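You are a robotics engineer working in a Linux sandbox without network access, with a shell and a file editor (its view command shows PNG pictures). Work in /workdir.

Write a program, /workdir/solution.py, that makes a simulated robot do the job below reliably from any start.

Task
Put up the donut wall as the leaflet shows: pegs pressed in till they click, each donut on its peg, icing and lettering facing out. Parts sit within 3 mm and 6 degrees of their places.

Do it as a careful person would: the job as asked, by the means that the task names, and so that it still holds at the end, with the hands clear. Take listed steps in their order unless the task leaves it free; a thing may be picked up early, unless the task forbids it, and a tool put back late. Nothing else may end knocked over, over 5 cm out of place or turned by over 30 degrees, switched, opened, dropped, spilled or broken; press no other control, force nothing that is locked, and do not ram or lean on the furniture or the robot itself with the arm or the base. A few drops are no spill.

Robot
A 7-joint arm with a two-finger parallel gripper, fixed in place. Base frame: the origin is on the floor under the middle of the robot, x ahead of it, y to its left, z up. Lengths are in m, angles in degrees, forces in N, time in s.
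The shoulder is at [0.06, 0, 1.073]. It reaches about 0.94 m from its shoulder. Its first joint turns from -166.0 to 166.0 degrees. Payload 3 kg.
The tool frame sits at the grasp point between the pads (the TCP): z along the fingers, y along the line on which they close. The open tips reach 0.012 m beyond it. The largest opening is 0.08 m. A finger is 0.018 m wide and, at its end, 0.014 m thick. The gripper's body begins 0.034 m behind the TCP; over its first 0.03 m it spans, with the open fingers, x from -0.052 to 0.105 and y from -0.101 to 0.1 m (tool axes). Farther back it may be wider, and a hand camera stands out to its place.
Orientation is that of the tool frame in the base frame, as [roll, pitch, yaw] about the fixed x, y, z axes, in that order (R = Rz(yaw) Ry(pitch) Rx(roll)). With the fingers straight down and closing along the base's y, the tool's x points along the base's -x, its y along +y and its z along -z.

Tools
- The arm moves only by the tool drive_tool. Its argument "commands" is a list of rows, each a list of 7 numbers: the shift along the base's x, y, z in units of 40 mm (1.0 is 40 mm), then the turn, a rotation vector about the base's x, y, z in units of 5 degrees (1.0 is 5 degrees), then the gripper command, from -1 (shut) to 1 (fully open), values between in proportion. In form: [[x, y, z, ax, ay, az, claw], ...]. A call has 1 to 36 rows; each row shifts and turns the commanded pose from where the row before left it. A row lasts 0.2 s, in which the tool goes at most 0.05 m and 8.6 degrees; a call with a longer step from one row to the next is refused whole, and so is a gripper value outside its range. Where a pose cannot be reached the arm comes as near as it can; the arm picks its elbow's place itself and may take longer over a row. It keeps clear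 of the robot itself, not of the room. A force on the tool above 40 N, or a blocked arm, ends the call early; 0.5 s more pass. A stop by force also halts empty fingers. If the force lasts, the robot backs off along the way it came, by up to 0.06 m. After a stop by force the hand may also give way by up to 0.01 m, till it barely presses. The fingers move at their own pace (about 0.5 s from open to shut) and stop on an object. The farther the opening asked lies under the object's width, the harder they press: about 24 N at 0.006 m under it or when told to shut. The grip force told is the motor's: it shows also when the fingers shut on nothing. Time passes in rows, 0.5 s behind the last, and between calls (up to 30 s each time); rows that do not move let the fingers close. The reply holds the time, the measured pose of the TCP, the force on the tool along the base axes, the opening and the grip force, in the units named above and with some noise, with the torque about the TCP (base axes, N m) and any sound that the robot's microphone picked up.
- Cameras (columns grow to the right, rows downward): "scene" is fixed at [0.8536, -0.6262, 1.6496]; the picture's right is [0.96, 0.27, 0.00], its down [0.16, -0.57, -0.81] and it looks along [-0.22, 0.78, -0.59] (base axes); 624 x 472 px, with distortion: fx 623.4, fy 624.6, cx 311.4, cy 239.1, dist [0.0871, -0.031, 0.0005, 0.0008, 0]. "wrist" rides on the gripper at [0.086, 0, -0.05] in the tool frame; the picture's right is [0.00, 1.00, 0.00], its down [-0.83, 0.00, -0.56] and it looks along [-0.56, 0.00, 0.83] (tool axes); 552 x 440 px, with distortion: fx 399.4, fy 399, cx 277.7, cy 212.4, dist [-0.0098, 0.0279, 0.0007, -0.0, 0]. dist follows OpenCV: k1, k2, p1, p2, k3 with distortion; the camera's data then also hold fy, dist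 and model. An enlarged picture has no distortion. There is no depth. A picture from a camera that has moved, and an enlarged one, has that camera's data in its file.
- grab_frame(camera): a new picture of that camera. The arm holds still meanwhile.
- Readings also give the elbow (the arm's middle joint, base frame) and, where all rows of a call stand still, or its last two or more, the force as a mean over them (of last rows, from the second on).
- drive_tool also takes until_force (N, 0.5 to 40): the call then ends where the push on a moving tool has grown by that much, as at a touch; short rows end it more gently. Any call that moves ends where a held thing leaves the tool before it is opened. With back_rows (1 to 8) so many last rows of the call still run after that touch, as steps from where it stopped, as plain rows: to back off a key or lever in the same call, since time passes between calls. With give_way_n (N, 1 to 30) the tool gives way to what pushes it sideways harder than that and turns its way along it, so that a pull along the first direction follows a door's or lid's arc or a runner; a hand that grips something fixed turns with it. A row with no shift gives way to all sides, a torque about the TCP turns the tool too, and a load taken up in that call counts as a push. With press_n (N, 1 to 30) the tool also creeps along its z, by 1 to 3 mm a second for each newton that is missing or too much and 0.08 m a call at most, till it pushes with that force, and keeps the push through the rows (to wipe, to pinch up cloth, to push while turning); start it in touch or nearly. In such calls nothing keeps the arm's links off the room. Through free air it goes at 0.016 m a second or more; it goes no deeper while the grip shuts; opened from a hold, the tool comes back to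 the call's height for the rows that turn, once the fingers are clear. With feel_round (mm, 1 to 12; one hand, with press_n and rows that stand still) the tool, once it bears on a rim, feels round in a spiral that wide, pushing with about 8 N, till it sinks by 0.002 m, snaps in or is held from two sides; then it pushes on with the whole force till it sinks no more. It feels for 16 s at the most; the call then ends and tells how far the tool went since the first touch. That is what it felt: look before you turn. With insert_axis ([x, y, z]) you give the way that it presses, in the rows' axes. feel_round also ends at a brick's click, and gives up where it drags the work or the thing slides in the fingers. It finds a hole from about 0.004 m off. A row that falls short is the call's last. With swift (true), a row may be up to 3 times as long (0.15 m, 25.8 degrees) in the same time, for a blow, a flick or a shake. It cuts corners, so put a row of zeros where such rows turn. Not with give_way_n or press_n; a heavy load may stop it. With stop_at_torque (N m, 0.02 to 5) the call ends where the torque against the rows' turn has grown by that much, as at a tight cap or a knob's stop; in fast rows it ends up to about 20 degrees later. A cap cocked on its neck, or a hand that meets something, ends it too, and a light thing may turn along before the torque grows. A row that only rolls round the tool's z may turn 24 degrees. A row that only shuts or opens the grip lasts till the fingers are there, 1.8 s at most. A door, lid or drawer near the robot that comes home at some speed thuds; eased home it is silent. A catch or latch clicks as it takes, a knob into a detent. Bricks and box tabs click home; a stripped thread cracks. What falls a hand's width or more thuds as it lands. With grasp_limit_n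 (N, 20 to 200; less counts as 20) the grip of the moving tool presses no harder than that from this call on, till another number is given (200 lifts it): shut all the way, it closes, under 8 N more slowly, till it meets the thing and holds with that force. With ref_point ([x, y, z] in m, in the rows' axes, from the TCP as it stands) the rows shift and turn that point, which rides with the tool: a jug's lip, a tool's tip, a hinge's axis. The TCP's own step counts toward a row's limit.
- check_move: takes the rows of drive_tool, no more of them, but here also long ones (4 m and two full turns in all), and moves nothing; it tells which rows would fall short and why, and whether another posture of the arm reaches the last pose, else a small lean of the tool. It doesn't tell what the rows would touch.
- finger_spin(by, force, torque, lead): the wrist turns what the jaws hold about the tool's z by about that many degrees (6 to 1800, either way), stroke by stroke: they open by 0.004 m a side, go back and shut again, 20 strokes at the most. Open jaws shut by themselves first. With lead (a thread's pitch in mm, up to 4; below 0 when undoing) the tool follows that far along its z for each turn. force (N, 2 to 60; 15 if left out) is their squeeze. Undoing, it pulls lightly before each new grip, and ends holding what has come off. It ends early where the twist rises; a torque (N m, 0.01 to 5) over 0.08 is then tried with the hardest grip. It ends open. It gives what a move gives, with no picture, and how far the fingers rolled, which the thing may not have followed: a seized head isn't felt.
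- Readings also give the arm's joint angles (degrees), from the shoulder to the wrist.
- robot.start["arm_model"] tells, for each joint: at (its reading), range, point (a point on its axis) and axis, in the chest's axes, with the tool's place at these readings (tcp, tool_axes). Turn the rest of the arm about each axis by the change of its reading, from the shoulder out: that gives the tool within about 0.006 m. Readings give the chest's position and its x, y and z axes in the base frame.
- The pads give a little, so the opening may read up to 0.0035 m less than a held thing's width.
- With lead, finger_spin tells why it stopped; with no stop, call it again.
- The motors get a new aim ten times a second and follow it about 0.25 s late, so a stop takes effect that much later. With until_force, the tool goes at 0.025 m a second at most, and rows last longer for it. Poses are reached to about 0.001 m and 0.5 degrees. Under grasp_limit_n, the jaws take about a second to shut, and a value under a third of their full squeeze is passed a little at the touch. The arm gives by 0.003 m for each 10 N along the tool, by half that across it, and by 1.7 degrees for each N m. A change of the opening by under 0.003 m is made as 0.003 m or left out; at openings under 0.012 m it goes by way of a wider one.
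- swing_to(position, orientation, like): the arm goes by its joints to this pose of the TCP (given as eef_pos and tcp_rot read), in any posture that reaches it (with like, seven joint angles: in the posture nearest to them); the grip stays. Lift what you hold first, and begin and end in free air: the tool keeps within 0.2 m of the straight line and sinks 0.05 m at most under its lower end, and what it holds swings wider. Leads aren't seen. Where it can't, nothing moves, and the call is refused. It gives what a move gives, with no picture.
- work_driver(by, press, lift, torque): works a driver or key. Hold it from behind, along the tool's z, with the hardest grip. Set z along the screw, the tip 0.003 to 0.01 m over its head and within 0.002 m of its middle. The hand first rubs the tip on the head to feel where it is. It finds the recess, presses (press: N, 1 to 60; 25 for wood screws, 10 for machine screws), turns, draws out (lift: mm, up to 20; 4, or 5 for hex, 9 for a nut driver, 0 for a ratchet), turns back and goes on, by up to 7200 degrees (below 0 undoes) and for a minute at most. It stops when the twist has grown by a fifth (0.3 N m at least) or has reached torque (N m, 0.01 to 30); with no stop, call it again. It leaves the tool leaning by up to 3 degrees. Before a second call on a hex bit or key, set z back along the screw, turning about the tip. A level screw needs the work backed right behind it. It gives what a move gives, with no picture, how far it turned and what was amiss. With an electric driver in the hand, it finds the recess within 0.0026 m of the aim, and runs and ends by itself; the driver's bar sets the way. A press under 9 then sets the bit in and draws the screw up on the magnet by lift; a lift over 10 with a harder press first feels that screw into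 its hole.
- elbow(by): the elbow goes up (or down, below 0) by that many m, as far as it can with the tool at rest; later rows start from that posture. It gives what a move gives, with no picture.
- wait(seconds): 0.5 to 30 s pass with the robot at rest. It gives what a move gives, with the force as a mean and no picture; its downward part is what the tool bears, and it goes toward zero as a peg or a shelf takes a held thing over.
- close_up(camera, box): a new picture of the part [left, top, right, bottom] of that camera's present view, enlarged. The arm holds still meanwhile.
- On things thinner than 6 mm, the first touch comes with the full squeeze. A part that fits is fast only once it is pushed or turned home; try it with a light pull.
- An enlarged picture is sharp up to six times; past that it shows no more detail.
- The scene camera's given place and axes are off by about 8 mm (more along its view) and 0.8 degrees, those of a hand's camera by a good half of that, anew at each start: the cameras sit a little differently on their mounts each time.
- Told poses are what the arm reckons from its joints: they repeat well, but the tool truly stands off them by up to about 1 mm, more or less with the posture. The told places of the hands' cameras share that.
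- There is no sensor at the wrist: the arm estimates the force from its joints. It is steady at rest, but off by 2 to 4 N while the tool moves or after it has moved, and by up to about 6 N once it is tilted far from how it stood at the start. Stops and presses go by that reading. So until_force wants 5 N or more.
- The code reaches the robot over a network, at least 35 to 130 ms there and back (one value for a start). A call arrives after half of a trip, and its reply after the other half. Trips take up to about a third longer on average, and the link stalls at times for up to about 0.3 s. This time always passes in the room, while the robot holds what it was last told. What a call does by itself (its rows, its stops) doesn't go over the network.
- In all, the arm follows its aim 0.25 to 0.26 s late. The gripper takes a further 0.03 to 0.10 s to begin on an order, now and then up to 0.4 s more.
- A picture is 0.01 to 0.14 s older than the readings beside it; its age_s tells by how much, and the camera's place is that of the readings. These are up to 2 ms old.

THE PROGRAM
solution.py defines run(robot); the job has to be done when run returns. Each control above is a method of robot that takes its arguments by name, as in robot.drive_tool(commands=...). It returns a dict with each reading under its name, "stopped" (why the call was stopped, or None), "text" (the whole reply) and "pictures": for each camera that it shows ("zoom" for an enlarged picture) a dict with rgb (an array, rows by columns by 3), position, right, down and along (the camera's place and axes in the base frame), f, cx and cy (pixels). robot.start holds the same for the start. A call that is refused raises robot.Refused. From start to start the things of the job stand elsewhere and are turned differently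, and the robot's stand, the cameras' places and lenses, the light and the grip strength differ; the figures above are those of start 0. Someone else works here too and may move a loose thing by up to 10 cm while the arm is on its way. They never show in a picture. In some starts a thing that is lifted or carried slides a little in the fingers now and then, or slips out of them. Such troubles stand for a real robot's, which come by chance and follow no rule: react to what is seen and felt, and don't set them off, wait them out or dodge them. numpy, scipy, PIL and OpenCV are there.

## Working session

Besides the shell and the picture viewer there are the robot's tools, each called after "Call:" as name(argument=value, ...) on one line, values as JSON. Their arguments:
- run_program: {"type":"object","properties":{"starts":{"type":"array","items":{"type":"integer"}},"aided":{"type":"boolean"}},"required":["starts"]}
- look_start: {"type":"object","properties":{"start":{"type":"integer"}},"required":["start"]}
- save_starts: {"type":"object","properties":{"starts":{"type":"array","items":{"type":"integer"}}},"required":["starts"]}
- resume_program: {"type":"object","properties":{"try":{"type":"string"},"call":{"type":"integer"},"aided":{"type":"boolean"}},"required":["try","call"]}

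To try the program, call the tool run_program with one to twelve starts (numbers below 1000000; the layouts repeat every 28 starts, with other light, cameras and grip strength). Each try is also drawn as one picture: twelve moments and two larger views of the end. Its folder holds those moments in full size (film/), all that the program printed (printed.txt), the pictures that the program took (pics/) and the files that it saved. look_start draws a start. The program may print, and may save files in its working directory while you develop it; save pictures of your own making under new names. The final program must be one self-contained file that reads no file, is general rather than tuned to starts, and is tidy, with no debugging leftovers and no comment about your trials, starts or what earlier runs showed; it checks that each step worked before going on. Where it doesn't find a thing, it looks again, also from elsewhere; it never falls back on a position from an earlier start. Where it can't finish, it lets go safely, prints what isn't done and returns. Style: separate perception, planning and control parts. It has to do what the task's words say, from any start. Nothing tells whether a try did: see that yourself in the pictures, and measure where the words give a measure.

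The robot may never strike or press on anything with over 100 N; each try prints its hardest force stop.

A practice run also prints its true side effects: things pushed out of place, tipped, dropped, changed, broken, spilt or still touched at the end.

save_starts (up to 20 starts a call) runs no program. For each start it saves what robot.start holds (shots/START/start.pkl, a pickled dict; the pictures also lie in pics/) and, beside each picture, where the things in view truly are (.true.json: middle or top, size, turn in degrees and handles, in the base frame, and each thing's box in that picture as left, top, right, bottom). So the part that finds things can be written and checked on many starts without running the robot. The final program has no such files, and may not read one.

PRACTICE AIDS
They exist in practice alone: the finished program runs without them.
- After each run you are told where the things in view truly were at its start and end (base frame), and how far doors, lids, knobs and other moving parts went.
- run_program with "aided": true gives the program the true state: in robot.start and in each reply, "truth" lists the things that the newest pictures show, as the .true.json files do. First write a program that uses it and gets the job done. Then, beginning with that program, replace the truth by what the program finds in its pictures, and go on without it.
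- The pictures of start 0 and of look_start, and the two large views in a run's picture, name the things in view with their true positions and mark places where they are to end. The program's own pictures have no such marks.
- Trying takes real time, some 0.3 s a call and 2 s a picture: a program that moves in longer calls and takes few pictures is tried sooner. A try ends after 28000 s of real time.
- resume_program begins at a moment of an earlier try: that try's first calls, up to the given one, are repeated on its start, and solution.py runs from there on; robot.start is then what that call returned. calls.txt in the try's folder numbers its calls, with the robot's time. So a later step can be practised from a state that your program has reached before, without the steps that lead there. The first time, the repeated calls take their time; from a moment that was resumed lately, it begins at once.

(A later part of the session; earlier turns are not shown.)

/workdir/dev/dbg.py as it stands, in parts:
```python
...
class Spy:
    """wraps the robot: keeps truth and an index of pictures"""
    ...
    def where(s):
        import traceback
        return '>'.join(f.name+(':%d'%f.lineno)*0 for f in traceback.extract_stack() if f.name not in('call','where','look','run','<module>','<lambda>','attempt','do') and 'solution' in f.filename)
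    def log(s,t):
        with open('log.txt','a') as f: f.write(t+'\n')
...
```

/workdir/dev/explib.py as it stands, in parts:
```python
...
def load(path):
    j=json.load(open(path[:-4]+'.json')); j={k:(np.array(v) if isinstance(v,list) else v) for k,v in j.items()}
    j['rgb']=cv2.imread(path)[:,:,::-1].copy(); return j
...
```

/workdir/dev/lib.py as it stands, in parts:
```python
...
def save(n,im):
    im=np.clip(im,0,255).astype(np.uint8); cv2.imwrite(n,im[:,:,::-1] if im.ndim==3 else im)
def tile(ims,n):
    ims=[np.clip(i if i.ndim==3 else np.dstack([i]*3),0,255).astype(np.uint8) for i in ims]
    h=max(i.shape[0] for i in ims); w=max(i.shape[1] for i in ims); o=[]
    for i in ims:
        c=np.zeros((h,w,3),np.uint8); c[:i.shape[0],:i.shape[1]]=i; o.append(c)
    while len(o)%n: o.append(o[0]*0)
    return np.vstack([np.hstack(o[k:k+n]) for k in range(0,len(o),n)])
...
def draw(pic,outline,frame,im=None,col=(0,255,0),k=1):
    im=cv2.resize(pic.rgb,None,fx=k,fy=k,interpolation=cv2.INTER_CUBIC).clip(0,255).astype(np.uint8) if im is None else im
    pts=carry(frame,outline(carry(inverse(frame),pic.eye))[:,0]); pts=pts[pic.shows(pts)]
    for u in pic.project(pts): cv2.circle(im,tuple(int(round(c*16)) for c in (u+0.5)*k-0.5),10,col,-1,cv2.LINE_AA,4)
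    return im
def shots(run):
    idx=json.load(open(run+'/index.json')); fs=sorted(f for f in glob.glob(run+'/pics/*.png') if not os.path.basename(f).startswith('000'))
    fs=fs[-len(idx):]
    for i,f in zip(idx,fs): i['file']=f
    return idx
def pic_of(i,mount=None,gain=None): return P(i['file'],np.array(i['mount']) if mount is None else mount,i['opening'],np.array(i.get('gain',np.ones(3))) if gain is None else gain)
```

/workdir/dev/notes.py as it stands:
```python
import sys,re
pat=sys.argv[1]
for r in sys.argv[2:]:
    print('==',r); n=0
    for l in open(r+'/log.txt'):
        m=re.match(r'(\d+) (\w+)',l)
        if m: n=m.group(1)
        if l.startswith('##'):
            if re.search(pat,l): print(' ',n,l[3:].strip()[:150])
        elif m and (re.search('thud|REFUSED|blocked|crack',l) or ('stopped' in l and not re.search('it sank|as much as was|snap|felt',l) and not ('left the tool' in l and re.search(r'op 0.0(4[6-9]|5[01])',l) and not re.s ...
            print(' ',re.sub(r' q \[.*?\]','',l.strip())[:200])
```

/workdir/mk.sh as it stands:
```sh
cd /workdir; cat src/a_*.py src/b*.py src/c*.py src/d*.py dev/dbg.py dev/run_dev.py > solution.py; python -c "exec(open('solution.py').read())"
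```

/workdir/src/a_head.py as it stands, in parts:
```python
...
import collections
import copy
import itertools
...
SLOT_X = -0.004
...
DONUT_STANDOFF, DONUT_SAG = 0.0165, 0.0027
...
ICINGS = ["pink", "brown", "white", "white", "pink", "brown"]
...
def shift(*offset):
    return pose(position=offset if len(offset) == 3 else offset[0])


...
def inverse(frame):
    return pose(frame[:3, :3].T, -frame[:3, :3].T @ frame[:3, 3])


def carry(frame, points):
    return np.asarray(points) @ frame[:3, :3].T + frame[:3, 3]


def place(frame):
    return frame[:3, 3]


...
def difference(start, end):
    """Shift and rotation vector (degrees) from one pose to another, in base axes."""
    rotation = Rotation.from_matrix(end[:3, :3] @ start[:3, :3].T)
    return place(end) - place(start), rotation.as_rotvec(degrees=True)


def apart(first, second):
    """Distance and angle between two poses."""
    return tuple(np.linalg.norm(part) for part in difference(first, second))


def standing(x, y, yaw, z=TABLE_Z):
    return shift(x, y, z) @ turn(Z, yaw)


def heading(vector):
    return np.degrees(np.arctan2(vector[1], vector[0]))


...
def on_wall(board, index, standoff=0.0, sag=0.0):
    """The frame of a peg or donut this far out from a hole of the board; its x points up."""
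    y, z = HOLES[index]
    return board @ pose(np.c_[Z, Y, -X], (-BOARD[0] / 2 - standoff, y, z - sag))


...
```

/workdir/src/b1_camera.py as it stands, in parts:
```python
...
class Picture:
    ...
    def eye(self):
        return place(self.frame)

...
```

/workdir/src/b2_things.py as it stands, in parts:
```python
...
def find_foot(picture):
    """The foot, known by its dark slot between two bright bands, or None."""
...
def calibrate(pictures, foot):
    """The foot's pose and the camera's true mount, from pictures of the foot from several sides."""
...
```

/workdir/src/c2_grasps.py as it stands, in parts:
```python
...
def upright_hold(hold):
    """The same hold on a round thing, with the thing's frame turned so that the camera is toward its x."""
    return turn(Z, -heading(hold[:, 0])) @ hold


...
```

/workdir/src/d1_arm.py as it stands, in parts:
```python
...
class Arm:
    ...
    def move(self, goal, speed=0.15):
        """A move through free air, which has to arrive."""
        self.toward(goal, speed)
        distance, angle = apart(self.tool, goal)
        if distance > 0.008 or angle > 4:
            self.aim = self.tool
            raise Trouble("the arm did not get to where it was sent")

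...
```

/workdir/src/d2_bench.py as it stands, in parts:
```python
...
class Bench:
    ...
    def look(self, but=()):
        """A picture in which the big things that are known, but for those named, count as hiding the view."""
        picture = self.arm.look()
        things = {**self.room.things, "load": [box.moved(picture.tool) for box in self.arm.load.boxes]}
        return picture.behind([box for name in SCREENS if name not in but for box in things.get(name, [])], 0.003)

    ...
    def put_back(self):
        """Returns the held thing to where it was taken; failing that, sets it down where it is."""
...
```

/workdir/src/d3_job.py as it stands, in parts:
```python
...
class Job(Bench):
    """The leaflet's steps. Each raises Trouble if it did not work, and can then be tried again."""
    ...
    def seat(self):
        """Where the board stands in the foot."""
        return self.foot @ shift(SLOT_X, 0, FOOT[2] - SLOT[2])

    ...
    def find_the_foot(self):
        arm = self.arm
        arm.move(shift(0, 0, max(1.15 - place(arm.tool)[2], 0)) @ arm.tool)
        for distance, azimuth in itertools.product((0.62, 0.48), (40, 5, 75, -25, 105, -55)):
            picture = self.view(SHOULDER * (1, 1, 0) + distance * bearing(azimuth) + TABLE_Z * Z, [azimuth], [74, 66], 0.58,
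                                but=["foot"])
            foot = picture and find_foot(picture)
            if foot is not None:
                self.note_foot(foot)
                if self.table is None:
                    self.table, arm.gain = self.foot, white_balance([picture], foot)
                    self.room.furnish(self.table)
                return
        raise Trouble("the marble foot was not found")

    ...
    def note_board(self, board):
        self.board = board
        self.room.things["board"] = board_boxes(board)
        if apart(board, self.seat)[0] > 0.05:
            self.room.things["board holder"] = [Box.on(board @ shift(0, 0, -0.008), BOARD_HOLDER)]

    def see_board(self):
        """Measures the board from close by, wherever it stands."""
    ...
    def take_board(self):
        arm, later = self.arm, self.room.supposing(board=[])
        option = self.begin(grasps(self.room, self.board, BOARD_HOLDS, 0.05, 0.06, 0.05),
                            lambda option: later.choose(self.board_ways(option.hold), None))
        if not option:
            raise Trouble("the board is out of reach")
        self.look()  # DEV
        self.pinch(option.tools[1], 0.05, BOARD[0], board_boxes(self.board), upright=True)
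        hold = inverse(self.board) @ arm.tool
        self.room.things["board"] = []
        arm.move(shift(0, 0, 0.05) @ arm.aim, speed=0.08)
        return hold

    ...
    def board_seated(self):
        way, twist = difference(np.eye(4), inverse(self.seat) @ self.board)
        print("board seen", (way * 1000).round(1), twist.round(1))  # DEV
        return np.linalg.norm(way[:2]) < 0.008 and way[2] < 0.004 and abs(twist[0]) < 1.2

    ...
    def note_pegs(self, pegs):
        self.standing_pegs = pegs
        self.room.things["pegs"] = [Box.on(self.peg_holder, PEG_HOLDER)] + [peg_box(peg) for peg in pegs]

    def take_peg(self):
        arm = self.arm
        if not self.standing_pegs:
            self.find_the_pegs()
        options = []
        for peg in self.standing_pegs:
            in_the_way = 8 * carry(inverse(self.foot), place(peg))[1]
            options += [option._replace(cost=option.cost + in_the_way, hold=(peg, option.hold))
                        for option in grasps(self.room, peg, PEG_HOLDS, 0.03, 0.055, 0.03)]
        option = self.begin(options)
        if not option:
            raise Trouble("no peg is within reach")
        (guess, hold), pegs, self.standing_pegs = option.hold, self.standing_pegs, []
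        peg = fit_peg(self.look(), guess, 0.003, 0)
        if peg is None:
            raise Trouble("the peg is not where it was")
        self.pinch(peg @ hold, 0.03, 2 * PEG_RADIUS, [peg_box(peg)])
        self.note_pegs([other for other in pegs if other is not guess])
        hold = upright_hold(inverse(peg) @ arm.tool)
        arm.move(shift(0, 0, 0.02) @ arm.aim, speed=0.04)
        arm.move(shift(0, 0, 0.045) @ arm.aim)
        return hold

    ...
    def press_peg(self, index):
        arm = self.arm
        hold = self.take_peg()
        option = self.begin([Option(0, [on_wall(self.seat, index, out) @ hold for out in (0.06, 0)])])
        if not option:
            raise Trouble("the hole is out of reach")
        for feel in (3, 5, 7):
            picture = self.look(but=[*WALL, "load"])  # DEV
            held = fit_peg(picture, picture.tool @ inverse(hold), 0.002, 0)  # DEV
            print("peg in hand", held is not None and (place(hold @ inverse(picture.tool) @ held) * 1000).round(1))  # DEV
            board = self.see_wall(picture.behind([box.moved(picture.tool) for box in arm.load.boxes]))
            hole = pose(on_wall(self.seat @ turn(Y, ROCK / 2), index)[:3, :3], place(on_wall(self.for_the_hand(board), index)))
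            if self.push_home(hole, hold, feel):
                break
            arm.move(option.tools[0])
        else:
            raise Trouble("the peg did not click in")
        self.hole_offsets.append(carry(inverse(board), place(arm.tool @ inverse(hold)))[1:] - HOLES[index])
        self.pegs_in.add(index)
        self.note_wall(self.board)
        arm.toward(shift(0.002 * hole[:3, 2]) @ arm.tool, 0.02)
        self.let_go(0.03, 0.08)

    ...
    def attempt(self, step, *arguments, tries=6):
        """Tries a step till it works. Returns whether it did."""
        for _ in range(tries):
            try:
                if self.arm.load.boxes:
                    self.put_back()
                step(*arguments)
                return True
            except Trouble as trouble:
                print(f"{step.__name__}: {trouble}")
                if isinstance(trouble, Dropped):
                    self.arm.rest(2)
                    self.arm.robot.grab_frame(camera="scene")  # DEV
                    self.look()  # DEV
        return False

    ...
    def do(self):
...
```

```bash
cd /workdir && cat > dev/sub.py <<'EOF'
def sub(f,a,b):
    f='/workdir/src/'+f; s=open(f).read(); assert s.count(a)>=1,(f,a); open(f,'w').write(s.replace(a,b,1))
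EOF
python - <<'EOF'
exec(open('dev/sub.py').read())
J='d3_job.py'
sub(J,'''        arm = self.arm
        self.see_board()
        if not self.board_seated():''','''        arm = self.arm
        self.note_board(self.board)
        self.see_board()
        if not self.board_seated():''')
sub(J,'''    def take_peg(self):
        arm = self.arm''','''    def take_peg(self):
        """Returns the hold, and the pegs that are left. Till they are noted again, none counts as known."""
        arm = self.arm''')
sub(J,'''        self.note_pegs([other for other in pegs if other is not guess])
        hold = upright_hold(inverse(peg) @ arm.tool)
        arm.move(shift(0, 0, 0.02) @ arm.aim, speed=0.04)
        arm.move(shift(0, 0, 0.045) @ arm.aim)
        return hold''','''        hold = upright_hold(inverse(peg) @ arm.tool)
        arm.move(shift(0, 0, 0.02) @ arm.aim, speed=0.04)
        arm.move(shift(0, 0, 0.055) @ arm.aim)
        return hold, [other for other in pegs if other is not guess]''')
sub(J,'''        hold = self.take_peg()
''','''        hold, others = self.take_peg()
''')
sub(J,'''        self.pegs_in.add(index)
''','''        self.pegs_in.add(index)
        self.note_pegs(others)
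''')
sub(J,'''            try:
                if self.arm.load.boxes:
                    self.put_back()
                step(*arguments)''','''            try:
                step(*arguments)''')
sub(J,'''                    self.look()  # DEV
        return False''','''                    self.look()  # DEV
            if self.arm.load.boxes:
                with contextlib.suppress(Trouble):
                    self.put_back()
        return False''')
sub('a_head.py','import copy','import contextlib\nimport copy')
EOF
cat > dev/run_dev.py <<'EOF'
def run(robot):
    robot=Spy(robot); job=Job(robot); robot.arm=job.arm
    import builtins
    globals()['print']=lambda *a: robot.log('## '+' '.join(str(x) for x in a))
    np.set_printoptions(precision=4,suppress=True)
    try: job.do()
    except Exception as e:
        import traceback; robot.log('## FAIL '+traceback.format_exc()); builtins.print('FAIL',repr(e))
    json.dump(dict(foot=job.foot.tolist()),open('state.json','w'))
    robot.wait(seconds=3); robot.grab_frame(camera='scene'); job.look()
EOF
cat > dev/score.py <<'EOF'
exec(open('/workdir/dev/lib.py').read())
# errors of all parts from the last known truth
for r in sys.argv[1:]:
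    I=shots(r); T=I[-1]['truth']+[t for t in I[-2]['truth']]
    def get(n): return [t for t in T if n in t['name']]
    f=get('marble foot')[0]; foot=np.array(json.load(open(r+'/state.json'))['foot'])
    yaw=heading(foot[:,0]); F=standing(*f['centre'][:2],yaw); seat=F@shift(SLOT_X,0,0.008)
    loc=lambda t,fr: carry(inverse(fr),np.array(t['centre']))*1000
    b=get('peg board')[0]; s='%s foot moved %.1f | board %s tilt %d'%(r.split('/')[-1],apart(F,foot)[0]*1000,(loc(b,seat)-(0,0,108)).round(0),b['tilt'])
    sg=get('donut sign'); s+=' | sign %s t%d'%((loc(sg[0],seat)-(0,0,221)).round(0),sg[0]['tilt']) if sg else ' no sign'
    print(s); o=''
    for k in range(6):
        home=on_wall(seat,k,DONUT_STANDOFF)
        G=[t for t in get('donut peg') if apart(shift(t['centre']),home)[0]<0.015]; D=[t for t in get('ring') if apart(shift(t['centre']),home)[0]<0.025]
        if not G: o+=' [%d NO PEG]'%k; continue
        if not D: o+=' [%d NO DONUT]'%k; continue
        d=loc(D[0],home)-loc(G[0],home); ty=(D[0]['yaw']-heading(seat[:,1])+90)%180-90
        o+=' [%s p%d d%d y%.0f out%.1f z%.1f]'%('' if ICINGS[k] in D[0]['name'] else 'WRONG',G[0]['tilt'],D[0]['tilt'],ty,d[2],d[0])
    print('   ',o)
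EOF
sh mk.sh; python dev/t29.py 2>/dev/null | head -3
```

```text
0 1.073 foot 0.73   45 sign r 0.587 broadside -81 [-0.16  0.14] donut max 0.852
1 1.0731 foot 0.74   45 sign r 0.547 broadside -79 [-0.19  0.07] donut max 0.848
2 1.073 foot 0.68   45 sign r 0.710 broadside -24 [-0.05  0.3 ] donut max 0.792
```

Call:
run_program(starts=[36,37,38,39,41,42,44,47,48,53], aided=true)

```text
start 36: the program ran to its end; ended at 855 s after 610 calls; force stops 0; side effects: none; picture: runs/021_start36/film.png
truly, at the start (base frame, m): peg board middle [0.614, 0.56, 0.856], turned -22.0 degrees; donut sign middle [0.705, 0.424, 0.761], turned 39.0 degrees; pink ring donut middle [0.436, 0.22, 0.75], turned -118.0 degrees; brown ring donut middle [0.41, 0.115, 0.75], turned 63.0 degrees; white ring donut middle [0.395, -0.126, 0.755], turned 30.0 degrees; white ring donut middle [0.505, 0.011, 0.75], turned -165.0 degrees; pink ring donut middle [0.654, -0.277, 0.757], turned -165.0 degrees; brown ring donut middle [0.601, -0.063, 0.75], turned 111.0 degrees; donut peg middle [0.419, 0.432, 0.773], turned -119.0 degrees; donut peg middle [0.461, 0.409, 0.773], turned -119.0 degrees; donut peg middle [0.503, 0.386, 0.773], turned -119.0 degrees; donut peg middle [0.396, 0.39, 0.773], turned -119.0 degrees; donut peg middle [0.438, 0.367, 0.773], turned -119.0 degrees; donut peg middle [0.48, 0.344, 0.773], turned -119.0 degrees; peg holder middle [0.449, 0.388, 0.748], turned -119.0 degrees; board holder middle [0.614, 0.56, 0.757], turned -112.0 degrees
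truly, at the end (base frame, m): peg board middle [0.62, 0.135, 0.856], turned -90.0 degrees; donut sign middle [0.618, 0.135, 0.969], turned -90.0 degrees; pink ring donut middle [0.598, 0.135, 0.827], turned -95.0 degrees; brown ring donut middle [0.597, 0.135, 0.902], turned 80.0 degrees; white ring donut middle [0.599, 0.22, 0.827], turned 91.0 degrees; white ring donut middle [0.597, 0.05, 0.902], turned -95.0 degrees; pink ring donut middle [0.596, 0.22, 0.903], turned -98.0 degrees; brown ring donut middle [0.599, 0.05, 0.827], turned -60.0 degrees; donut peg middle [0.597, 0.22, 0.83], turned 166.0 degrees; donut peg middle [0.597, 0.135, 0.83], turned 89.0 degrees; donut peg middle [0.596, 0.05, 0.905], turned 90.0 degrees; donut peg middle [0.597, 0.05, 0.83], turned 149.0 degrees; donut peg middle [0.596, 0.135, 0.905], turned 96.0 degrees; donut peg middle [0.596, 0.22, 0.905], turned -95.0 degrees; marble foot middle [0.625, 0.135, 0.756], turned -90.0 degrees; peg holder middle [0.451, 0.39, 0.748], turned -118.0 degrees

start 37: the program ran to its end; ended at 1428 s after 1293 calls; force stops 0; side effects: none; picture: runs/021_start37/film.png
truly, at the start (base frame, m): peg board middle [0.18, 0.733, 0.856], turned 47.0 degrees; donut sign middle [0.525, 0.76, 0.761], turned -48.0 degrees; pink ring donut middle [0.724, 0.136, 0.756], turned 18.0 degrees; brown ring donut middle [0.451, 0.3, 0.75], turned -32.0 degrees; white ring donut middle [0.425, 0.398, 0.75], turned -132.0 degrees; white ring donut middle [0.585, 0.222, 0.757], turned 33.0 degrees; pink ring donut middle [0.523, 0.368, 0.75], turned -92.0 degrees; brown ring donut middle [0.695, 0.276, 0.757], turned 120.0 degrees; donut peg middle [0.279, 0.493, 0.773],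 turned -43.0 degrees; donut peg middle [0.312, 0.527, 0.773], turned -43.0 degrees; donut peg middle [0.344, 0.562, 0.773], turned -43.0 degrees; donut peg middle [0.313, 0.46, 0.773], turned -43.0 degrees; donut peg middle [0.346, 0.494, 0.773], turned -43.0 degrees; donut peg middle [0.379, 0.529, 0.773], turned -43.0 degrees; slate platter middle [0.719, 0.255, 0.743], turned -50.0 degrees; marble foot middle [0.559, 0.537, 0.756], turned -45.0 degrees
truly, at the end (base frame, m): peg board middle [0.555, 0.533, 0.856], turned -45.0 degrees; donut sign middle [0.554, 0.532, 0.969], turned -45.0 degrees; pink ring donut middle [0.479, 0.577, 0.903], turned -45.0 degrees; brown ring donut middle [0.601, 0.458, 0.828], turned 134.0 degrees; white ring donut middle [0.426, 0.398, 0.75], turned -134.0 degrees; white ring donut middle [0.599, 0.457, 0.902], turned 132.0 degrees; pink ring donut middle [0.541, 0.518, 0.828], turned 135.0 degrees; brown ring donut middle [0.54, 0.517, 0.902], turned -42.0 degrees; donut peg middle [0.6, 0.457, 0.83], turned -46.0 degrees; donut peg middle [0.54, 0.517, 0.83], turned 136.0 degrees; donut peg middle [0.48, 0.577, 0.831], turned 135.0 degrees; donut peg middle [0.479, 0.576, 0.905], turned 134.0 degrees; donut peg middle [0.539, 0.516, 0.905], turned 133.0 degrees; donut peg middle [0.599, 0.456, 0.905], turned -55.0 degrees; marble foot middle [0.559, 0.537, 0.756], turned -45.0 degrees; peg holder middle [0.329, 0.51, 0.748], turned -44.0 degrees

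start 38: the program ran to its end; ended at 727 s after 534 calls; force stops 0; side effects: none; picture: runs/021_start38/film.png
truly, at the start (base frame, m): peg board middle [0.107, 0.672, 0.856], turned 48.0 degrees; donut sign middle [0.013, 0.76, 0.761], turned -173.0 degrees; pink ring donut middle [0.376, 0.262, 0.75], turned 157.0 degrees; brown ring donut middle [0.568, 0.278, 0.757], turned 48.0 degrees; white ring donut middle [0.702, 0.147, 0.756], turned 25.0 degrees; white ring donut middle [0.529, 0.149, 0.757], turned 63.0 degrees; pink ring donut middle [0.636, 0.314, 0.757], turned -120.0 degrees; brown ring donut middle [0.57, 0.003, 0.75], turned 28.0 degrees; donut peg middle [0.115, 0.563, 0.773], turned -58.0 degrees; donut peg middle [0.155, 0.588, 0.773], turned -58.0 degrees; donut peg middle [0.196, 0.614, 0.773], turned -58.0 degrees; donut peg middle [0.14, 0.522, 0.773], turned -58.0 degrees; donut peg middle [0.181, 0.548, 0.773], turned -58.0 degrees; donut peg middle [0.221, 0.574, 0.773], turned -58.0 degrees; slate platter middle [0.597, 0.195, 0.743], turned -58.0 degrees; marble foot middle [0.417, 0.467, 0.756], turned -45.0 degrees
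truly, at the end (base frame, m): peg board middle [0.414, 0.463, 0.856], turned -45.0 degrees; donut sign middle [0.412, 0.461, 0.969], turned -45.0 degrees; pink ring donut middle [0.338, 0.507, 0.903], turned -44.0 degrees; brown ring donut middle [0.459, 0.388, 0.828], turned 132.0 degrees; white ring donut middle [0.339, 0.508, 0.827], turned 129.0 degrees; white ring donut middle [0.457, 0.387, 0.902], turned 120.0 degrees; pink ring donut middle [0.399, 0.448, 0.828], turned 150.0 degrees; brown ring donut middle [0.399, 0.449, 0.902], turned -43.0 degrees; donut peg middle [0.337, 0.507, 0.83], turned 134.0 degrees; donut peg middle [0.397, 0.447, 0.83], turned -46.0 degrees; donut peg middle [0.458, 0.387, 0.83], turned -45.0 degrees; donut peg middle [0.457, 0.386, 0.905], turned -126.0 degrees; donut peg middle [0.397, 0.446, 0.905], turned 137.0 degrees; donut peg middle [0.337, 0.506, 0.905], turned 140.0 degrees; marble foot middle [0.417, 0.467, 0.756], turned -45.0 degrees; peg holder middle [0.165, 0.569, 0.748], turned -58.0 degrees

start 39: the program ran to its end; ended at 278 s after 198 calls; force stops 0; side effects: none; picture: runs/021_start39/film.png
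truly, at the start (base frame, m): peg board middle [0.332, 0.78, 0.856], turned 56.0 degrees; donut sign middle [0.219, 0.792, 0.761], turned 52.0 degrees; pink ring donut middle [0.435, 0.442, 0.75], turned -131.0 degrees; brown ring donut middle [0.825, 0.234, 0.757], turned -35.0 degrees; white ring donut middle [0.801, 0.326, 0.755], turned 164.0 degrees; white ring donut middle [0.673, 0.277, 0.754], turned 140.0 degrees; pink ring donut middle [0.76, 0.071, 0.757], turned 161.0 degrees; brown ring donut middle [0.478, 0.281, 0.75], turned -15.0 degrees; donut peg middle [0.352, 0.611, 0.773], turned -24.0 degrees; donut peg middle [0.371, 0.655, 0.773], turned -24.0 degrees; donut peg middle [0.391, 0.698, 0.773], turned -24.0 degrees; donut peg middle [0.396, 0.591, 0.773], turned -24.0 degrees; donut peg middle [0.415, 0.635, 0.773], turned -24.0 degrees; donut peg middle [0.434, 0.679, 0.773], turned -24.0 degrees; slate platter middle [0.742, 0.186, 0.743], turned -38.0 degrees
truly, at the end (base frame, m): peg board middle [0.338, 0.776, 0.856], turned 56.0 degrees; donut sign middle [0.219, 0.792, 0.761], turned 52.0 degrees; pink ring donut middle [0.435, 0.442, 0.75], turned -131.0 degrees; brown ring donut middle [0.825, 0.234, 0.757], turned -35.0 degrees; white ring donut middle [0.801, 0.326, 0.755], turned 164.0 degrees; white ring donut middle [0.673, 0.277, 0.754], turned 140.0 degrees; pink ring donut middle [0.76, 0.071, 0.757], turned 161.0 degrees; brown ring donut middle [0.478, 0.281, 0.75], turned -15.0 degrees; donut peg middle [0.352, 0.611, 0.773], turned -24.0 degrees; donut peg middle [0.371, 0.655, 0.773], turned -24.0 degrees; donut peg middle [0.391, 0.698, 0.773], turned -24.0 degrees; donut peg middle [0.396, 0.591, 0.773], turned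 -24.0 degrees; donut peg middle [0.415, 0.635, 0.773], turned -24.0 degrees; donut peg middle [0.434, 0.679, 0.773], turned -24.0 degrees; slate platter middle [0.742, 0.186, 0.743], turned -38.0 degrees

start 41: the program ran to its end; ended at 560 s after 349 calls; force stops 0; side effects: none; picture: runs/021_start41/film.png
truly, at the start (base frame, m): peg board middle [0.326, 0.787, 0.856], turned 57.0 degrees; donut sign middle [0.494, 0.614, 0.761], turned 48.0 degrees; pink ring donut middle [0.48, 0.41, 0.75], turned -111.0 degrees; brown ring donut middle [0.777, 0.351, 0.75], turned -47.0 degrees; white ring donut middle [0.772, 0.036, 0.757], turned -117.0 degrees; white ring donut middle [0.544, 0.339, 0.75], turned 152.0 degrees; pink ring donut middle [0.609, 0.242, 0.75], turned 107.0 degrees; brown ring donut middle [0.766, 0.213, 0.757], turned -159.0 degrees; donut peg middle [0.32, 0.453, 0.773], turned -14.0 degrees; donut peg middle [0.332, 0.5, 0.773], turned -14.0 degrees; donut peg middle [0.343, 0.546, 0.773], turned -14.0 degrees; donut peg middle [0.366, 0.441, 0.773], turned -14.0 degrees; donut peg middle [0.378, 0.488, 0.773], turned -14.0 degrees; donut peg middle [0.39, 0.534, 0.773], turned -14.0 degrees; peg holder middle [0.355, 0.494, 0.748], turned -14.0 degrees; marble foot middle [0.629, 0.467, 0.756], turned -45.0 degrees
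truly, at the end (base frame, m): peg board middle [0.323, 0.786, 0.856], turned 61.0 degrees; donut sign middle [0.477, 0.312, 0.773], turned 33.0 degrees; pink ring donut middle [0.48, 0.41, 0.75], turned -111.0 degrees; brown ring donut middle [0.777, 0.351, 0.75], turned -47.0 degrees; white ring donut middle [0.772, 0.036, 0.757], turned -117.0 degrees; white ring donut middle [0.546, 0.339, 0.75], turned 151.0 degrees; pink ring donut middle [0.609, 0.242, 0.75], turned 107.0 degrees; brown ring donut middle [0.766, 0.213, 0.757], turned -159.0 degrees; donut peg middle [0.32, 0.453, 0.773], turned -14.0 degrees; donut peg middle [0.332, 0.5, 0.773], turned -14.0 degrees; donut peg middle [0.343, 0.546, 0.773], turned -14.0 degrees; donut peg middle [0.366, 0.441, 0.773], turned -14.0 degrees; donut peg middle [0.378, 0.488, 0.773], turned -14.0 degrees; donut peg middle [0.39, 0.534, 0.773], turned -14.0 degrees

start 42: the program ran to its end; ended at 650 s after 448 calls; force stops 0; side effects: none; picture: runs/021_start42/film.png
truly, at the start (base frame, m): peg board middle [0.098, 0.735, 0.856], turned 32.0 degrees; donut sign middle [0.6, 0.714, 0.761], turned 159.0 degrees; pink ring donut middle [0.521, 0.312, 0.75], turned -51.0 degrees; brown ring donut middle [0.407, 0.345, 0.75], turned 59.0 degrees; white ring donut middle [0.772, 0.213, 0.75], turned 70.0 degrees; white ring donut middle [0.453, 0.215, 0.754], turned 130.0 degrees; pink ring donut middle [0.664, 0.419, 0.755], turned -90.0 degrees; brown ring donut middle [0.689, 0.138, 0.75], turned -131.0 degrees; donut peg middle [0.162, 0.668, 0.773], turned -52.0 degrees; donut peg middle [0.2, 0.697, 0.773], turned -52.0 degrees; donut peg middle [0.238, 0.727, 0.773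], turned -52.0 degrees; donut peg middle [0.191, 0.63, 0.773], turned -52.0 degrees; donut peg middle [0.229, 0.659, 0.773], turned -52.0 degrees; donut peg middle [0.267, 0.689, 0.773], turned -52.0 degrees; slate platter middle [0.629, 0.254, 0.743], turned -45.0 degrees; marble foot middle [0.488, 0.537, 0.756], turned -45.0 degrees
truly, at the end (base frame, m): peg board middle [0.485, 0.534, 0.856], turned -45.0 degrees; donut sign middle [0.484, 0.533, 0.969], turned -45.0 degrees; pink ring donut middle [0.41, 0.578, 0.903], turned 141.0 degrees; brown ring donut middle [0.53, 0.459, 0.828], turned 134.0 degrees; white ring donut middle [0.409, 0.578, 0.828], turned -46.0 degrees; white ring donut middle [0.529, 0.458, 0.903], turned -47.0 degrees; pink ring donut middle [0.469, 0.518, 0.828], turned 136.0 degrees; brown ring donut middle [0.47, 0.518, 0.903], turned -46.0 degrees; donut peg middle [0.409, 0.578, 0.83], turned 135.0 degrees; donut peg middle [0.469, 0.518, 0.831], turned -46.0 degrees; donut peg middle [0.529, 0.458, 0.83], turned -46.0 degrees; donut peg middle [0.529, 0.457, 0.906], turned -113.0 degrees; donut peg middle [0.469, 0.517, 0.905], turned 137.0 degrees; donut peg middle [0.409, 0.577, 0.905], turned 138.0 degrees; marble foot middle [0.488, 0.537, 0.756], turned -45.0 degrees; peg holder middle [0.215, 0.678, 0.748], turned -52.0 degrees

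start 44: the program ran to its end; ended at 744 s after 525 calls; force stops 0; side effects: dw white0 broken; dw brown1 broken; picture: runs/021_start44/film.png
truly, at the start (base frame, m): peg board middle [0.206, 0.624, 0.856], turned 43.0 degrees; donut sign middle [0.301, 0.288, 0.761], turned -57.0 degrees; pink ring donut middle [0.701, 0.143, 0.756], turned -38.0 degrees; brown ring donut middle [0.534, 0.085, 0.757], turned 17.0 degrees; white ring donut middle [0.381, 0.155, 0.75], turned 29.0 degrees; white ring donut middle [0.752, 0.061, 0.755], turned 15.0 degrees; pink ring donut middle [0.609, -0.114, 0.755], turned 158.0 degrees; brown ring donut middle [0.453, 0.012, 0.755], turned -71.0 degrees; donut peg middle [0.27, 0.448, 0.773], turned -41.0 degrees; donut peg middle [0.301, 0.485, 0.773], turned -41.0 degrees; donut peg middle [0.333, 0.521, 0.773], turned -41.0 degrees; donut peg middle [0.306, 0.417, 0.773], turned -41.0 degrees; donut peg middle [0.338, 0.453, 0.773], turned -41.0 degrees; donut peg middle [0.369, 0.49, 0.773], turned -41.0 degrees; slate platter middle [0.605, 0.042, 0.743], turned -39.0 degrees
truly, at the end (base frame, m): peg board middle [0.484, 0.321, 0.856], turned -45.0 degrees; donut sign middle [0.483, 0.32, 0.969], turned -45.0 degrees; pink ring donut middle [0.469, 0.306, 0.828], turned 137.0 degrees; brown ring donut middle [0.468, 0.305, 0.903], turned -44.0 degrees; white ring donut middle [0.528, 0.245, 0.903], turned -42.0 degrees; white ring donut middle [0.409, 0.366, 0.828], turned -42.0 degrees; pink ring donut middle [0.408, 0.365, 0.903], turned -58.0 degrees; brown ring donut middle [0.53, 0.246, 0.827], turned 144.0 degrees; donut peg middle [0.468, 0.305, 0.905], turned 135.0 degrees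; donut peg middle [0.468, 0.305, 0.831], turned -103.0 degrees; donut peg middle [0.528, 0.245, 0.83], turned 135.0 degrees; donut peg middle [0.408, 0.365, 0.905], turned 134.0 degrees; donut peg middle [0.408, 0.366, 0.83], turned 76.0 degrees; donut peg middle [0.528, 0.245, 0.905], turned 136.0 degrees; marble foot middle [0.488, 0.325, 0.756], turned -45.0 degrees; peg holder middle [0.32, 0.47, 0.748], turned -42.0 degrees

start 47: the program ran to its end; ended at 637 s after 477 calls; force stops 0; side effects: none; picture: runs/021_start47/film.png
truly, at the start (base frame, m): peg board middle [0.209, 0.712, 0.856], turned 29.0 degrees; donut sign middle [0.625, 0.647, 0.761], turned 150.0 degrees; pink ring donut middle [0.5, 0.322, 0.75], turned -86.0 degrees; brown ring donut middle [0.71, 0.002, 0.75], turned 19.0 degrees; white ring donut middle [0.631, 0.128, 0.757], turned 113.0 degrees; white ring donut middle [0.484, 0.212, 0.75], turned 112.0 degrees; pink ring donut middle [0.364, 0.388, 0.75], turned 149.0 degrees; brown ring donut middle [0.757, 0.081, 0.75], turned 117.0 degrees; donut peg middle [0.242, 0.554, 0.773], turned -59.0 degrees; donut peg middle [0.283, 0.579, 0.773], turned -59.0 degrees; donut peg middle [0.324, 0.604, 0.773], turned -59.0 degrees; donut peg middle [0.267, 0.513, 0.773], turned -59.0 degrees; donut peg middle [0.308, 0.538, 0.773], turned -59.0 degrees; donut peg middle [0.349, 0.563, 0.773], turned -59.0 degrees; slate platter middle [0.667, 0.19, 0.743], turned -45.0 degrees
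truly, at the end (base frame, m): peg board middle [0.555, 0.464, 0.856], turned -45.0 degrees; donut sign middle [0.274, 0.44, 0.77], turned 89.0 degrees; pink ring donut middle [0.48, 0.51, 0.903], turned 136.0 degrees; brown ring donut middle [0.54, 0.448, 0.903], turned -44.0 degrees; white ring donut middle [0.631, 0.128, 0.757], turned 113.0 degrees; white ring donut middle [0.484, 0.212, 0.75], turned 112.0 degrees; pink ring donut middle [0.364, 0.388, 0.75], turned 149.0 degrees; brown ring donut middle [0.757, 0.081, 0.75], turned 117.0 degrees; donut peg middle [0.242, 0.554, 0.773], turned -59.0 degrees; donut peg middle [0.283, 0.579, 0.773], turned -59.0 degrees; donut peg middle [0.324, 0.604, 0.773], turned -59.0 degrees; donut peg middle [0.539, 0.448, 0.906], turned -44.0 degrees; donut peg middle [0.479, 0.508, 0.906], turned 135.0 degrees; marble foot middle [0.559, 0.467, 0.756], turned -45.0 degrees; peg holder middle [0.295, 0.559, 0.748], turned -59.0 degrees; slate platter middle [0.667, 0.19, 0.743], turned -45.0 degrees

start 48: the program ran to its end; ended at 311 s after 230 calls; force stops 0; side effects: none; picture: runs/021_start48/film.png
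truly, at the start (base frame, m): peg board middle [0.22, 0.703, 0.856], turned 58.0 degrees; donut sign middle [0.576, 0.658, 0.761], turned 76.0 degrees; pink ring donut middle [0.467, 0.353, 0.75], turned -176.0 degrees; brown ring donut middle [0.778, 0.125, 0.756], turned -109.0 degrees; white ring donut middle [0.707, 0.19, 0.757], turned 49.0 degrees; white ring donut middle [0.659, 0.282, 0.756], turned 177.0 degrees; pink ring donut middle [0.326, 0.388, 0.75], turned -135.0 degrees; brown ring donut middle [0.633, 0.032, 0.753], turned -125.0 degrees; donut peg middle [0.199, 0.516, 0.773], turned -54.0 degrees; donut peg middle [0.237, 0.545, 0.773], turned -54.0 degrees; donut peg middle [0.276, 0.573, 0.773], turned -54.0 degrees; donut peg middle [0.227, 0.478, 0.773], turned -54.0 degrees; donut peg middle [0.266, 0.506, 0.773], turned -54.0 degrees; donut peg middle [0.304, 0.535, 0.773], turned -54.0 degrees; peg holder middle [0.252, 0.526, 0.748], turned -54.0 degrees; board holder middle [0.22, 0.703, 0.757], turned -32.0 degrees
truly, at the end (base frame, m): peg board middle [0.557, 0.46, 0.868], turned -46.0 degrees; donut sign middle [0.506, 0.224, 0.761], turned 170.0 degrees; pink ring donut middle [0.467, 0.353, 0.75], turned -176.0 degrees; brown ring donut middle [0.778, 0.125, 0.756], turned -109.0 degrees; white ring donut middle [0.707, 0.19, 0.757], turned 49.0 degrees; white ring donut middle [0.659, 0.282, 0.756], turned 177.0 degrees; pink ring donut middle [0.326, 0.388, 0.75], turned -135.0 degrees; brown ring donut middle [0.633, 0.032, 0.753], turned -125.0 degrees; donut peg middle [0.199, 0.516, 0.773], turned -54.0 degrees; donut peg middle [0.237, 0.545, 0.773], turned -54.0 degrees; donut peg middle [0.276, 0.573, 0.773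], turned -54.0 degrees; donut peg middle [0.227, 0.478, 0.773], turned -54.0 degrees; donut peg middle [0.266, 0.506, 0.773], turned -54.0 degrees; donut peg middle [0.304, 0.535, 0.773], turned -54.0 degrees; marble foot middle [0.556, 0.466, 0.756], turned -46.0 degrees; donut wall leaflet middle [0.877, 0.418, 0.873], turned -44.0 degrees

start 53: the program ran to its end; ended at 146 s after 98 calls; force stops 0; side effects: none; picture: runs/021_start53/film.png
truly, at the start (base frame, m): peg board middle [0.226, 0.761, 0.856], turned 20.0 degrees; donut sign middle [0.512, 0.738, 0.761], turned -76.0 degrees; pink ring donut middle [0.392, 0.41, 0.75], turned -43.0 degrees; brown ring donut middle [0.816, 0.144, 0.754], turned -57.0 degrees; white ring donut middle [0.714, 0.037, 0.757], turned 168.0 degrees; white ring donut middle [0.754, 0.203, 0.757], turned -48.0 degrees; pink ring donut middle [0.338, 0.352, 0.75], turned -163.0 degrees; brown ring donut middle [0.877, 0.219, 0.75], turned 43.0 degrees; donut peg middle [0.313, 0.543, 0.773], turned -44.0 degrees; donut peg middle [0.347, 0.577, 0.773], turned -44.0 degrees; donut peg middle [0.38, 0.612, 0.773], turned -44.0 degrees; donut peg middle [0.348, 0.509, 0.773], turned -44.0 degrees; donut peg middle [0.381, 0.544, 0.773], turned -44.0 degrees; donut peg middle [0.414, 0.579, 0.773], turned -44.0 degrees; slate platter middle [0.703, 0.178, 0.743], turned -33.0 degrees
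truly, at the end (base frame, m): peg board middle [0.226, 0.761, 0.856], turned 20.0 degrees; donut sign middle [0.512, 0.738, 0.761], turned -76.0 degrees; pink ring donut middle [0.392, 0.41, 0.75], turned -43.0 degrees; brown ring donut middle [0.816, 0.144, 0.754], turned -57.0 degrees; white ring donut middle [0.714, 0.037, 0.757], turned 168.0 degrees; white ring donut middle [0.754, 0.203, 0.757], turned -48.0 degrees; pink ring donut middle [0.338, 0.352, 0.75], turned -163.0 degrees; brown ring donut middle [0.877, 0.219, 0.75], turned 43.0 degrees; donut peg middle [0.313, 0.543, 0.773], turned -44.0 degrees; donut peg middle [0.347, 0.577, 0.773], turned -44.0 degrees; donut peg middle [0.38, 0.612, 0.773], turned -44.0 degrees; donut peg middle [0.348, 0.509, 0.773], turned -44.0 degrees; donut peg middle [0.381, 0.544, 0.773], turned -44.0 degrees; donut peg middle [0.414, 0.579, 0.773], turned -44.0 degrees
```

```bash
cd /workdir && python dev/notes.py ': |FAIL|board (miss|seen)' runs/021_start39 runs/021_start41 runs/021_start48 runs/021_start53 runs/021_start47 | cut -c1-190; grep -A14 FAIL runs/021_start53/log.txt | tail -12
```

```text
== runs/021_start39
  25 board seen [ 15.6 382.    0. ] [  0.    0.  101.2]
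  58 put_up_board: the foot is not where it was
  60 board seen [ 14.1 382.5   0. ] [  0.    0.  101.4]
  91 put_up_board: the foot is not where it was
  117 put_up_board: the board was not found
  143 put_up_board: the board was not found
  169 put_up_board: the board was not found
  195 put_up_board: the board was not found
== runs/021_start41
  38 board seen [ 17.3 441.3   0. ] [  0.    0.  102.9]
  84 put_up_board: the marble foot was not found
  87 board seen [ 16.8 442.5   0. ] [  0.    0.  103.5]
  137 put_up_board: the marble foot was not found
  140 board seen [ 16.2 441.3   0. ] [  0.    0.  103.9]
  187 put_up_board: the marble foot was not found
  190 board seen [ 15.7 441.4   0. ] [  0.    0.  104.8]
  241 put_up_board: the marble foot was not found
  244 board seen [ 15.4 441.6   0. ] [  0.    0.  105.2]
  295 put_up_board: the marble foot was not found
  298 board seen [ 15.  442.5   0. ] [  0.    0.  105.6]
  346 put_up_board: the marble foot was not found
== runs/021_start48
  20 calibrate_camera: the camera could not be calibrated on the foot
  58 board seen [-70.9 404.2   0. ] [  0.   0. 103.]
  77 board miss [-0.3  1.7  0.4]
  81 board seen [-1.4 -1.  -8. ] [1.5 2.6 1.6]
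  81 put_up_board: the board is not down in the slot
  83 board seen [-1.  -1.5 -8.4] [1.5 2.6 1.6]
  99 board miss [ 0.6 -6.7 28.8]
  105 board miss [ -3.9 -14.7  46.7]
  110 board miss [ -3.8 -13.2  44.2]
  120 board miss [ 1.9 -6.6 29.7]
  121 put_up_board: the board did not go into the slot
  130 board seen [ 2.3  0.8 -0.8] [ 4.   3.  -0.5]
  139 put_up_board: the arm did not get to where it was sent
  148 board seen [ 5.  14.1  5.5] [ 5.6 -0.3 -0.8]
  166 board miss [ 0.5  0.7 -4. ]
  170 board seen [-3.3  0.3 -7.9] [1.6 2.6 1. ]
  170 put_up_board: the board is not down in the slot
  172 board seen [-2.8  0.1 -8. ] [1.4 2.6 1. ]
  192 board miss [ 2.1 -2.4 17.3]
  205 board miss [ 1.7 -1.9 16.7]
  209 board seen [5.3 3.5 4.3] [ 5.3  0.1 -0.9]
  209 put_up_board: the board is not down in the slot
  211 board seen [4.9 3.6 5.2] [ 5.3  0.1 -0.8]
  221 put_up_board: the arm did not get to where it was sent
== runs/021_start53
  20 calibrate_camera: the camera could not be calibrated on the foot
  35 calibrate_camera: the camera could not be calibrated on the foot
  50 calibrate_camera: the camera could not be calibrated on the foot
  65 calibrate_camera: the camera could not be calibrated on the foot
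  80 calibrate_camera: the camera could not be calibrated on the foot
  95 calibrate_camera: the camera could not be calibrated on the foot
== runs/021_start47
  41 board seen [-69.  420.1   0. ] [ 0.   0.  74.4]
  60 board miss [-0.3 -0.7  0.3]
  64 board seen [ 6.9 -2.4 -6.6] [-0.1 -0.1 -0.2]
  98 put_up_sign: the sign was not found
  128 put_up_sign: the sign was not found
  153 put_up_sign: the sign was not found
  178 put_up_sign: the sign was not found
  208 put_up_sign: the sign was not found
  232 put_up_sign: the sign was not found
  282 press_peg: the peg is not where it was
  286 press_peg: the peg is not where it was
  290 press_peg: the peg is not where it was
  294 press_peg: the peg is not where it was
  298 press_peg: the peg is not where it was
  302 press_peg: the peg is not where it was
  306 press_peg: the peg is not where it was
  310 press_peg: the peg is not where it was
  314 press_peg: the peg is not where it was
  318 press_peg: the peg is not where it was
  322 press_peg: the peg is not where it was
  326 press_peg: the peg is not where it was
  330 press_peg: the peg is not where it was
  334 press_peg: the peg is not where it was
  338 press_peg: the peg is not where it was
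  342 press_peg: the peg is not where it was
  346 press_peg: the peg is not where it was
  350 press_peg: the peg is not where it was
  354 press_peg: the peg is not where it was
  358 press_peg: the peg is not where it was
  362 press_peg: the peg is not where it was
  366 press_peg: the peg is not where it was
  370 press_peg: the peg is not where it was
  374 press_peg: the peg is not where it was
  384 hang_donut: the donut is not where it was
```

```bash
cd /workdir && cat > dev/t41.py <<'EOF'
exec(open('/workdir/dev/lib.py').read())
ims=[]
for r in sys.argv[1:]:
    I=shots(r); k=[j for j,i in enumerate(I) if i['tag'].startswith('calibrate_camera') and 'find' not in i['tag']]
    k=[j for n,j in enumerate(k) if j-k[0]==n][:5]
    t=[t for i in I for t in i['truth'] if 'marble' in t['name']][0]
    F=standing(*t['centre'][:2],t['yaw']+90)
    foot0=find_foot(pic_of(I[k[0]-2] if 'foot' in I[k[0]-2]['tag'] else I[0]))
    ps=[pic_of(I[j]) for j in k]
    if foot0 is None: print(r,'no foot'); continue
    for p in ps: ims.append(draw(p,foot_outline,foot0))
    foot,mount,sup=calibrate(ps,foot0)
    for n,p in enumerate(ps): ims[n-len(ps)]=draw(p,foot_outline,foot,ims[n-len(ps)],(255,0,0))
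    while len(ims)%5: ims.append(ims[0]*0)
    print(r,len(k),'%.2f'%sup,'first',(place(inverse(F)@foot0)*1000).round(1),'foot',(place(inverse(F)@foot)*1000).round(1),'mount',(place(mount)*1000).round(1),difference(np.eye(4),mount)[1].round(2))
save('dev/a.png',cv2.resize(tile(ims[:15],5),None,fx=0.7,fy=0.7,interpolation=cv2.INTER_AREA))
EOF
python dev/t41.py runs/021_start{53,48,39,41,47,36,37,38,42,44}
```

```text
Traceback (most recent call last):
  File "/workdir/dev/t41.py", line 8, in <module>
    foot0=find_foot(pic_of(I[k[0]-2] if 'foot' in I[k[0]-2]['tag'] else I[0]))
                                                    ~^^^
IndexError: list index out of range
```

View /workdir/dev/a.png

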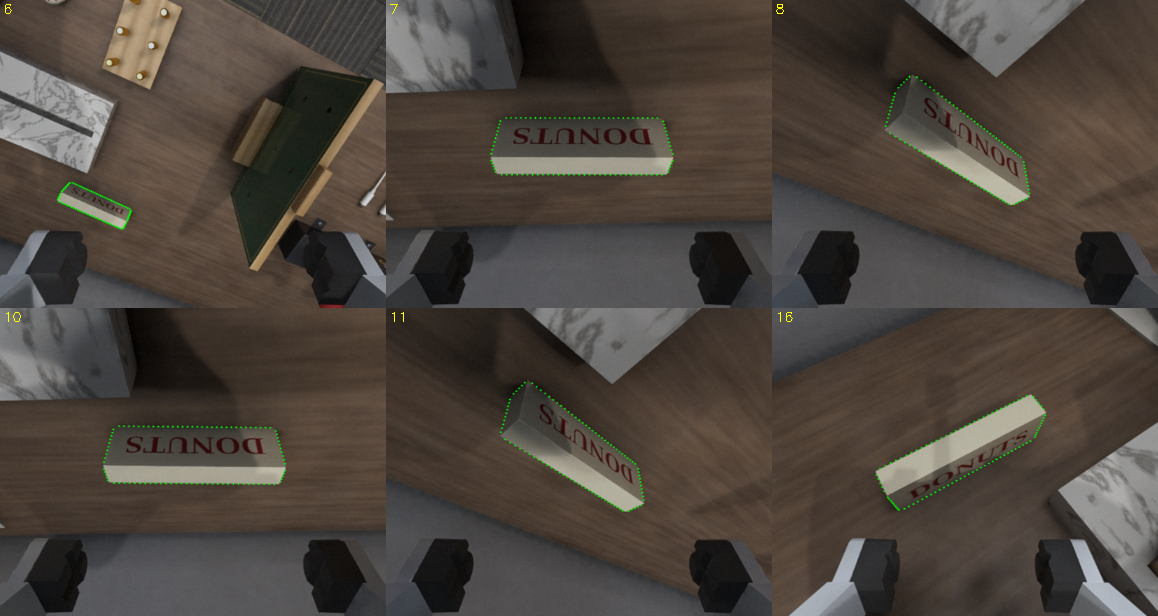

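```bash
cd /workdir && python - <<'EOF'
import json
print([i['tag'] for i in json.load(open('runs/021_start53/index.json'))][:10])
EOF
sed -i "s/i\['tag'\].startswith('calibrate_camera')/'calibrate_camera' in i['tag']/" dev/t41.py; sed -i "s/'attempt','do')/'attempt','do','<genexpr>','<listcomp>','true_up')/" dev/dbg.py; python dev/t41.py runs/021_start{53,48,39,41,47,36,37,38,42,44}
```

```text
['<genexpr>>find_the_foot>view', '<genexpr>>find_the_board>survey>view', '<genexpr>>calibrate_camera', '<genexpr>>calibrate_camera', '<genexpr>>calibrate_camera', '<genexpr>>calibrate_camera', '<genexpr>>calibrate_camera', '<genexpr>>calibrate_camera>find_the_foot>view', '<genexpr>>calibrate_camera', '<genexpr>>calibrate_camera']
runs/021_start53 5 0.48 first [11.4 -2.6  0. ] foot [ 8.8 -3.7 -0.4] mount [-3.7  2.2  4.7] [ 0.71  0.24 -0.09]
runs/021_start48 5 0.64 first [-8.5  3.5  0. ] foot [-2.7  1.4 -0.4] mount [-3.2  1.9 -9.3] [-0.57  0.16 -0.14]
runs/021_start39 5 0.99 first [-4.3  5.7  0. ] foot [-0.6 -0.  -0.8] mount [-3.4 -1.4 13.5] [ 0.17 -0.23 -0.23]
runs/021_start41 5 1.00 first [-0.7 -1.   0. ] foot [-0.6 -0.2 -1.7] mount [-3.   0.9 -5.7] [-0.01  0.3  -0.19]
runs/021_start47 5 0.99 first [-1.4  1.4  0. ] foot [-0.4 -0.4 -0.7] mount [-0.3  2.3 -2.5] [ 0.15 -0.13  0.2 ]
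runs/021_start36 5 0.99 first [-0.1  5.2  0. ] foot [ 0.   0.2 -2.2] mount [ 0.1 -0.8  5.1] [ 0.17 -0.56  0.  ]
runs/021_start37 5 0.99 first [-4.5 -3.6  0. ] foot [ 0.2 -0.2 -0.9] mount [-0.7  2.  -0.1] [-0.3   0.35 -0.3 ]
runs/021_start38 5 1.00 first [-1.4  2.7  0. ] foot [-0.8  1.3 -0.8] mount [-2.3  0.2  1. ] [-0.01  0.06  0.11]
runs/021_start42 5 0.99 first [-8.2 -0.9  0. ] foot [ 1.  -0.1 -1.2] mount [5.  0.3 8.7] [-0.4  -0.38  0.21]
runs/021_start44 5 0.99 first [2.  3.2 0. ] foot [ 0.9 -0.4 -0.9] mount [-3.3  2.1  0.6] [ 0.32  0.02 -0.16]
```

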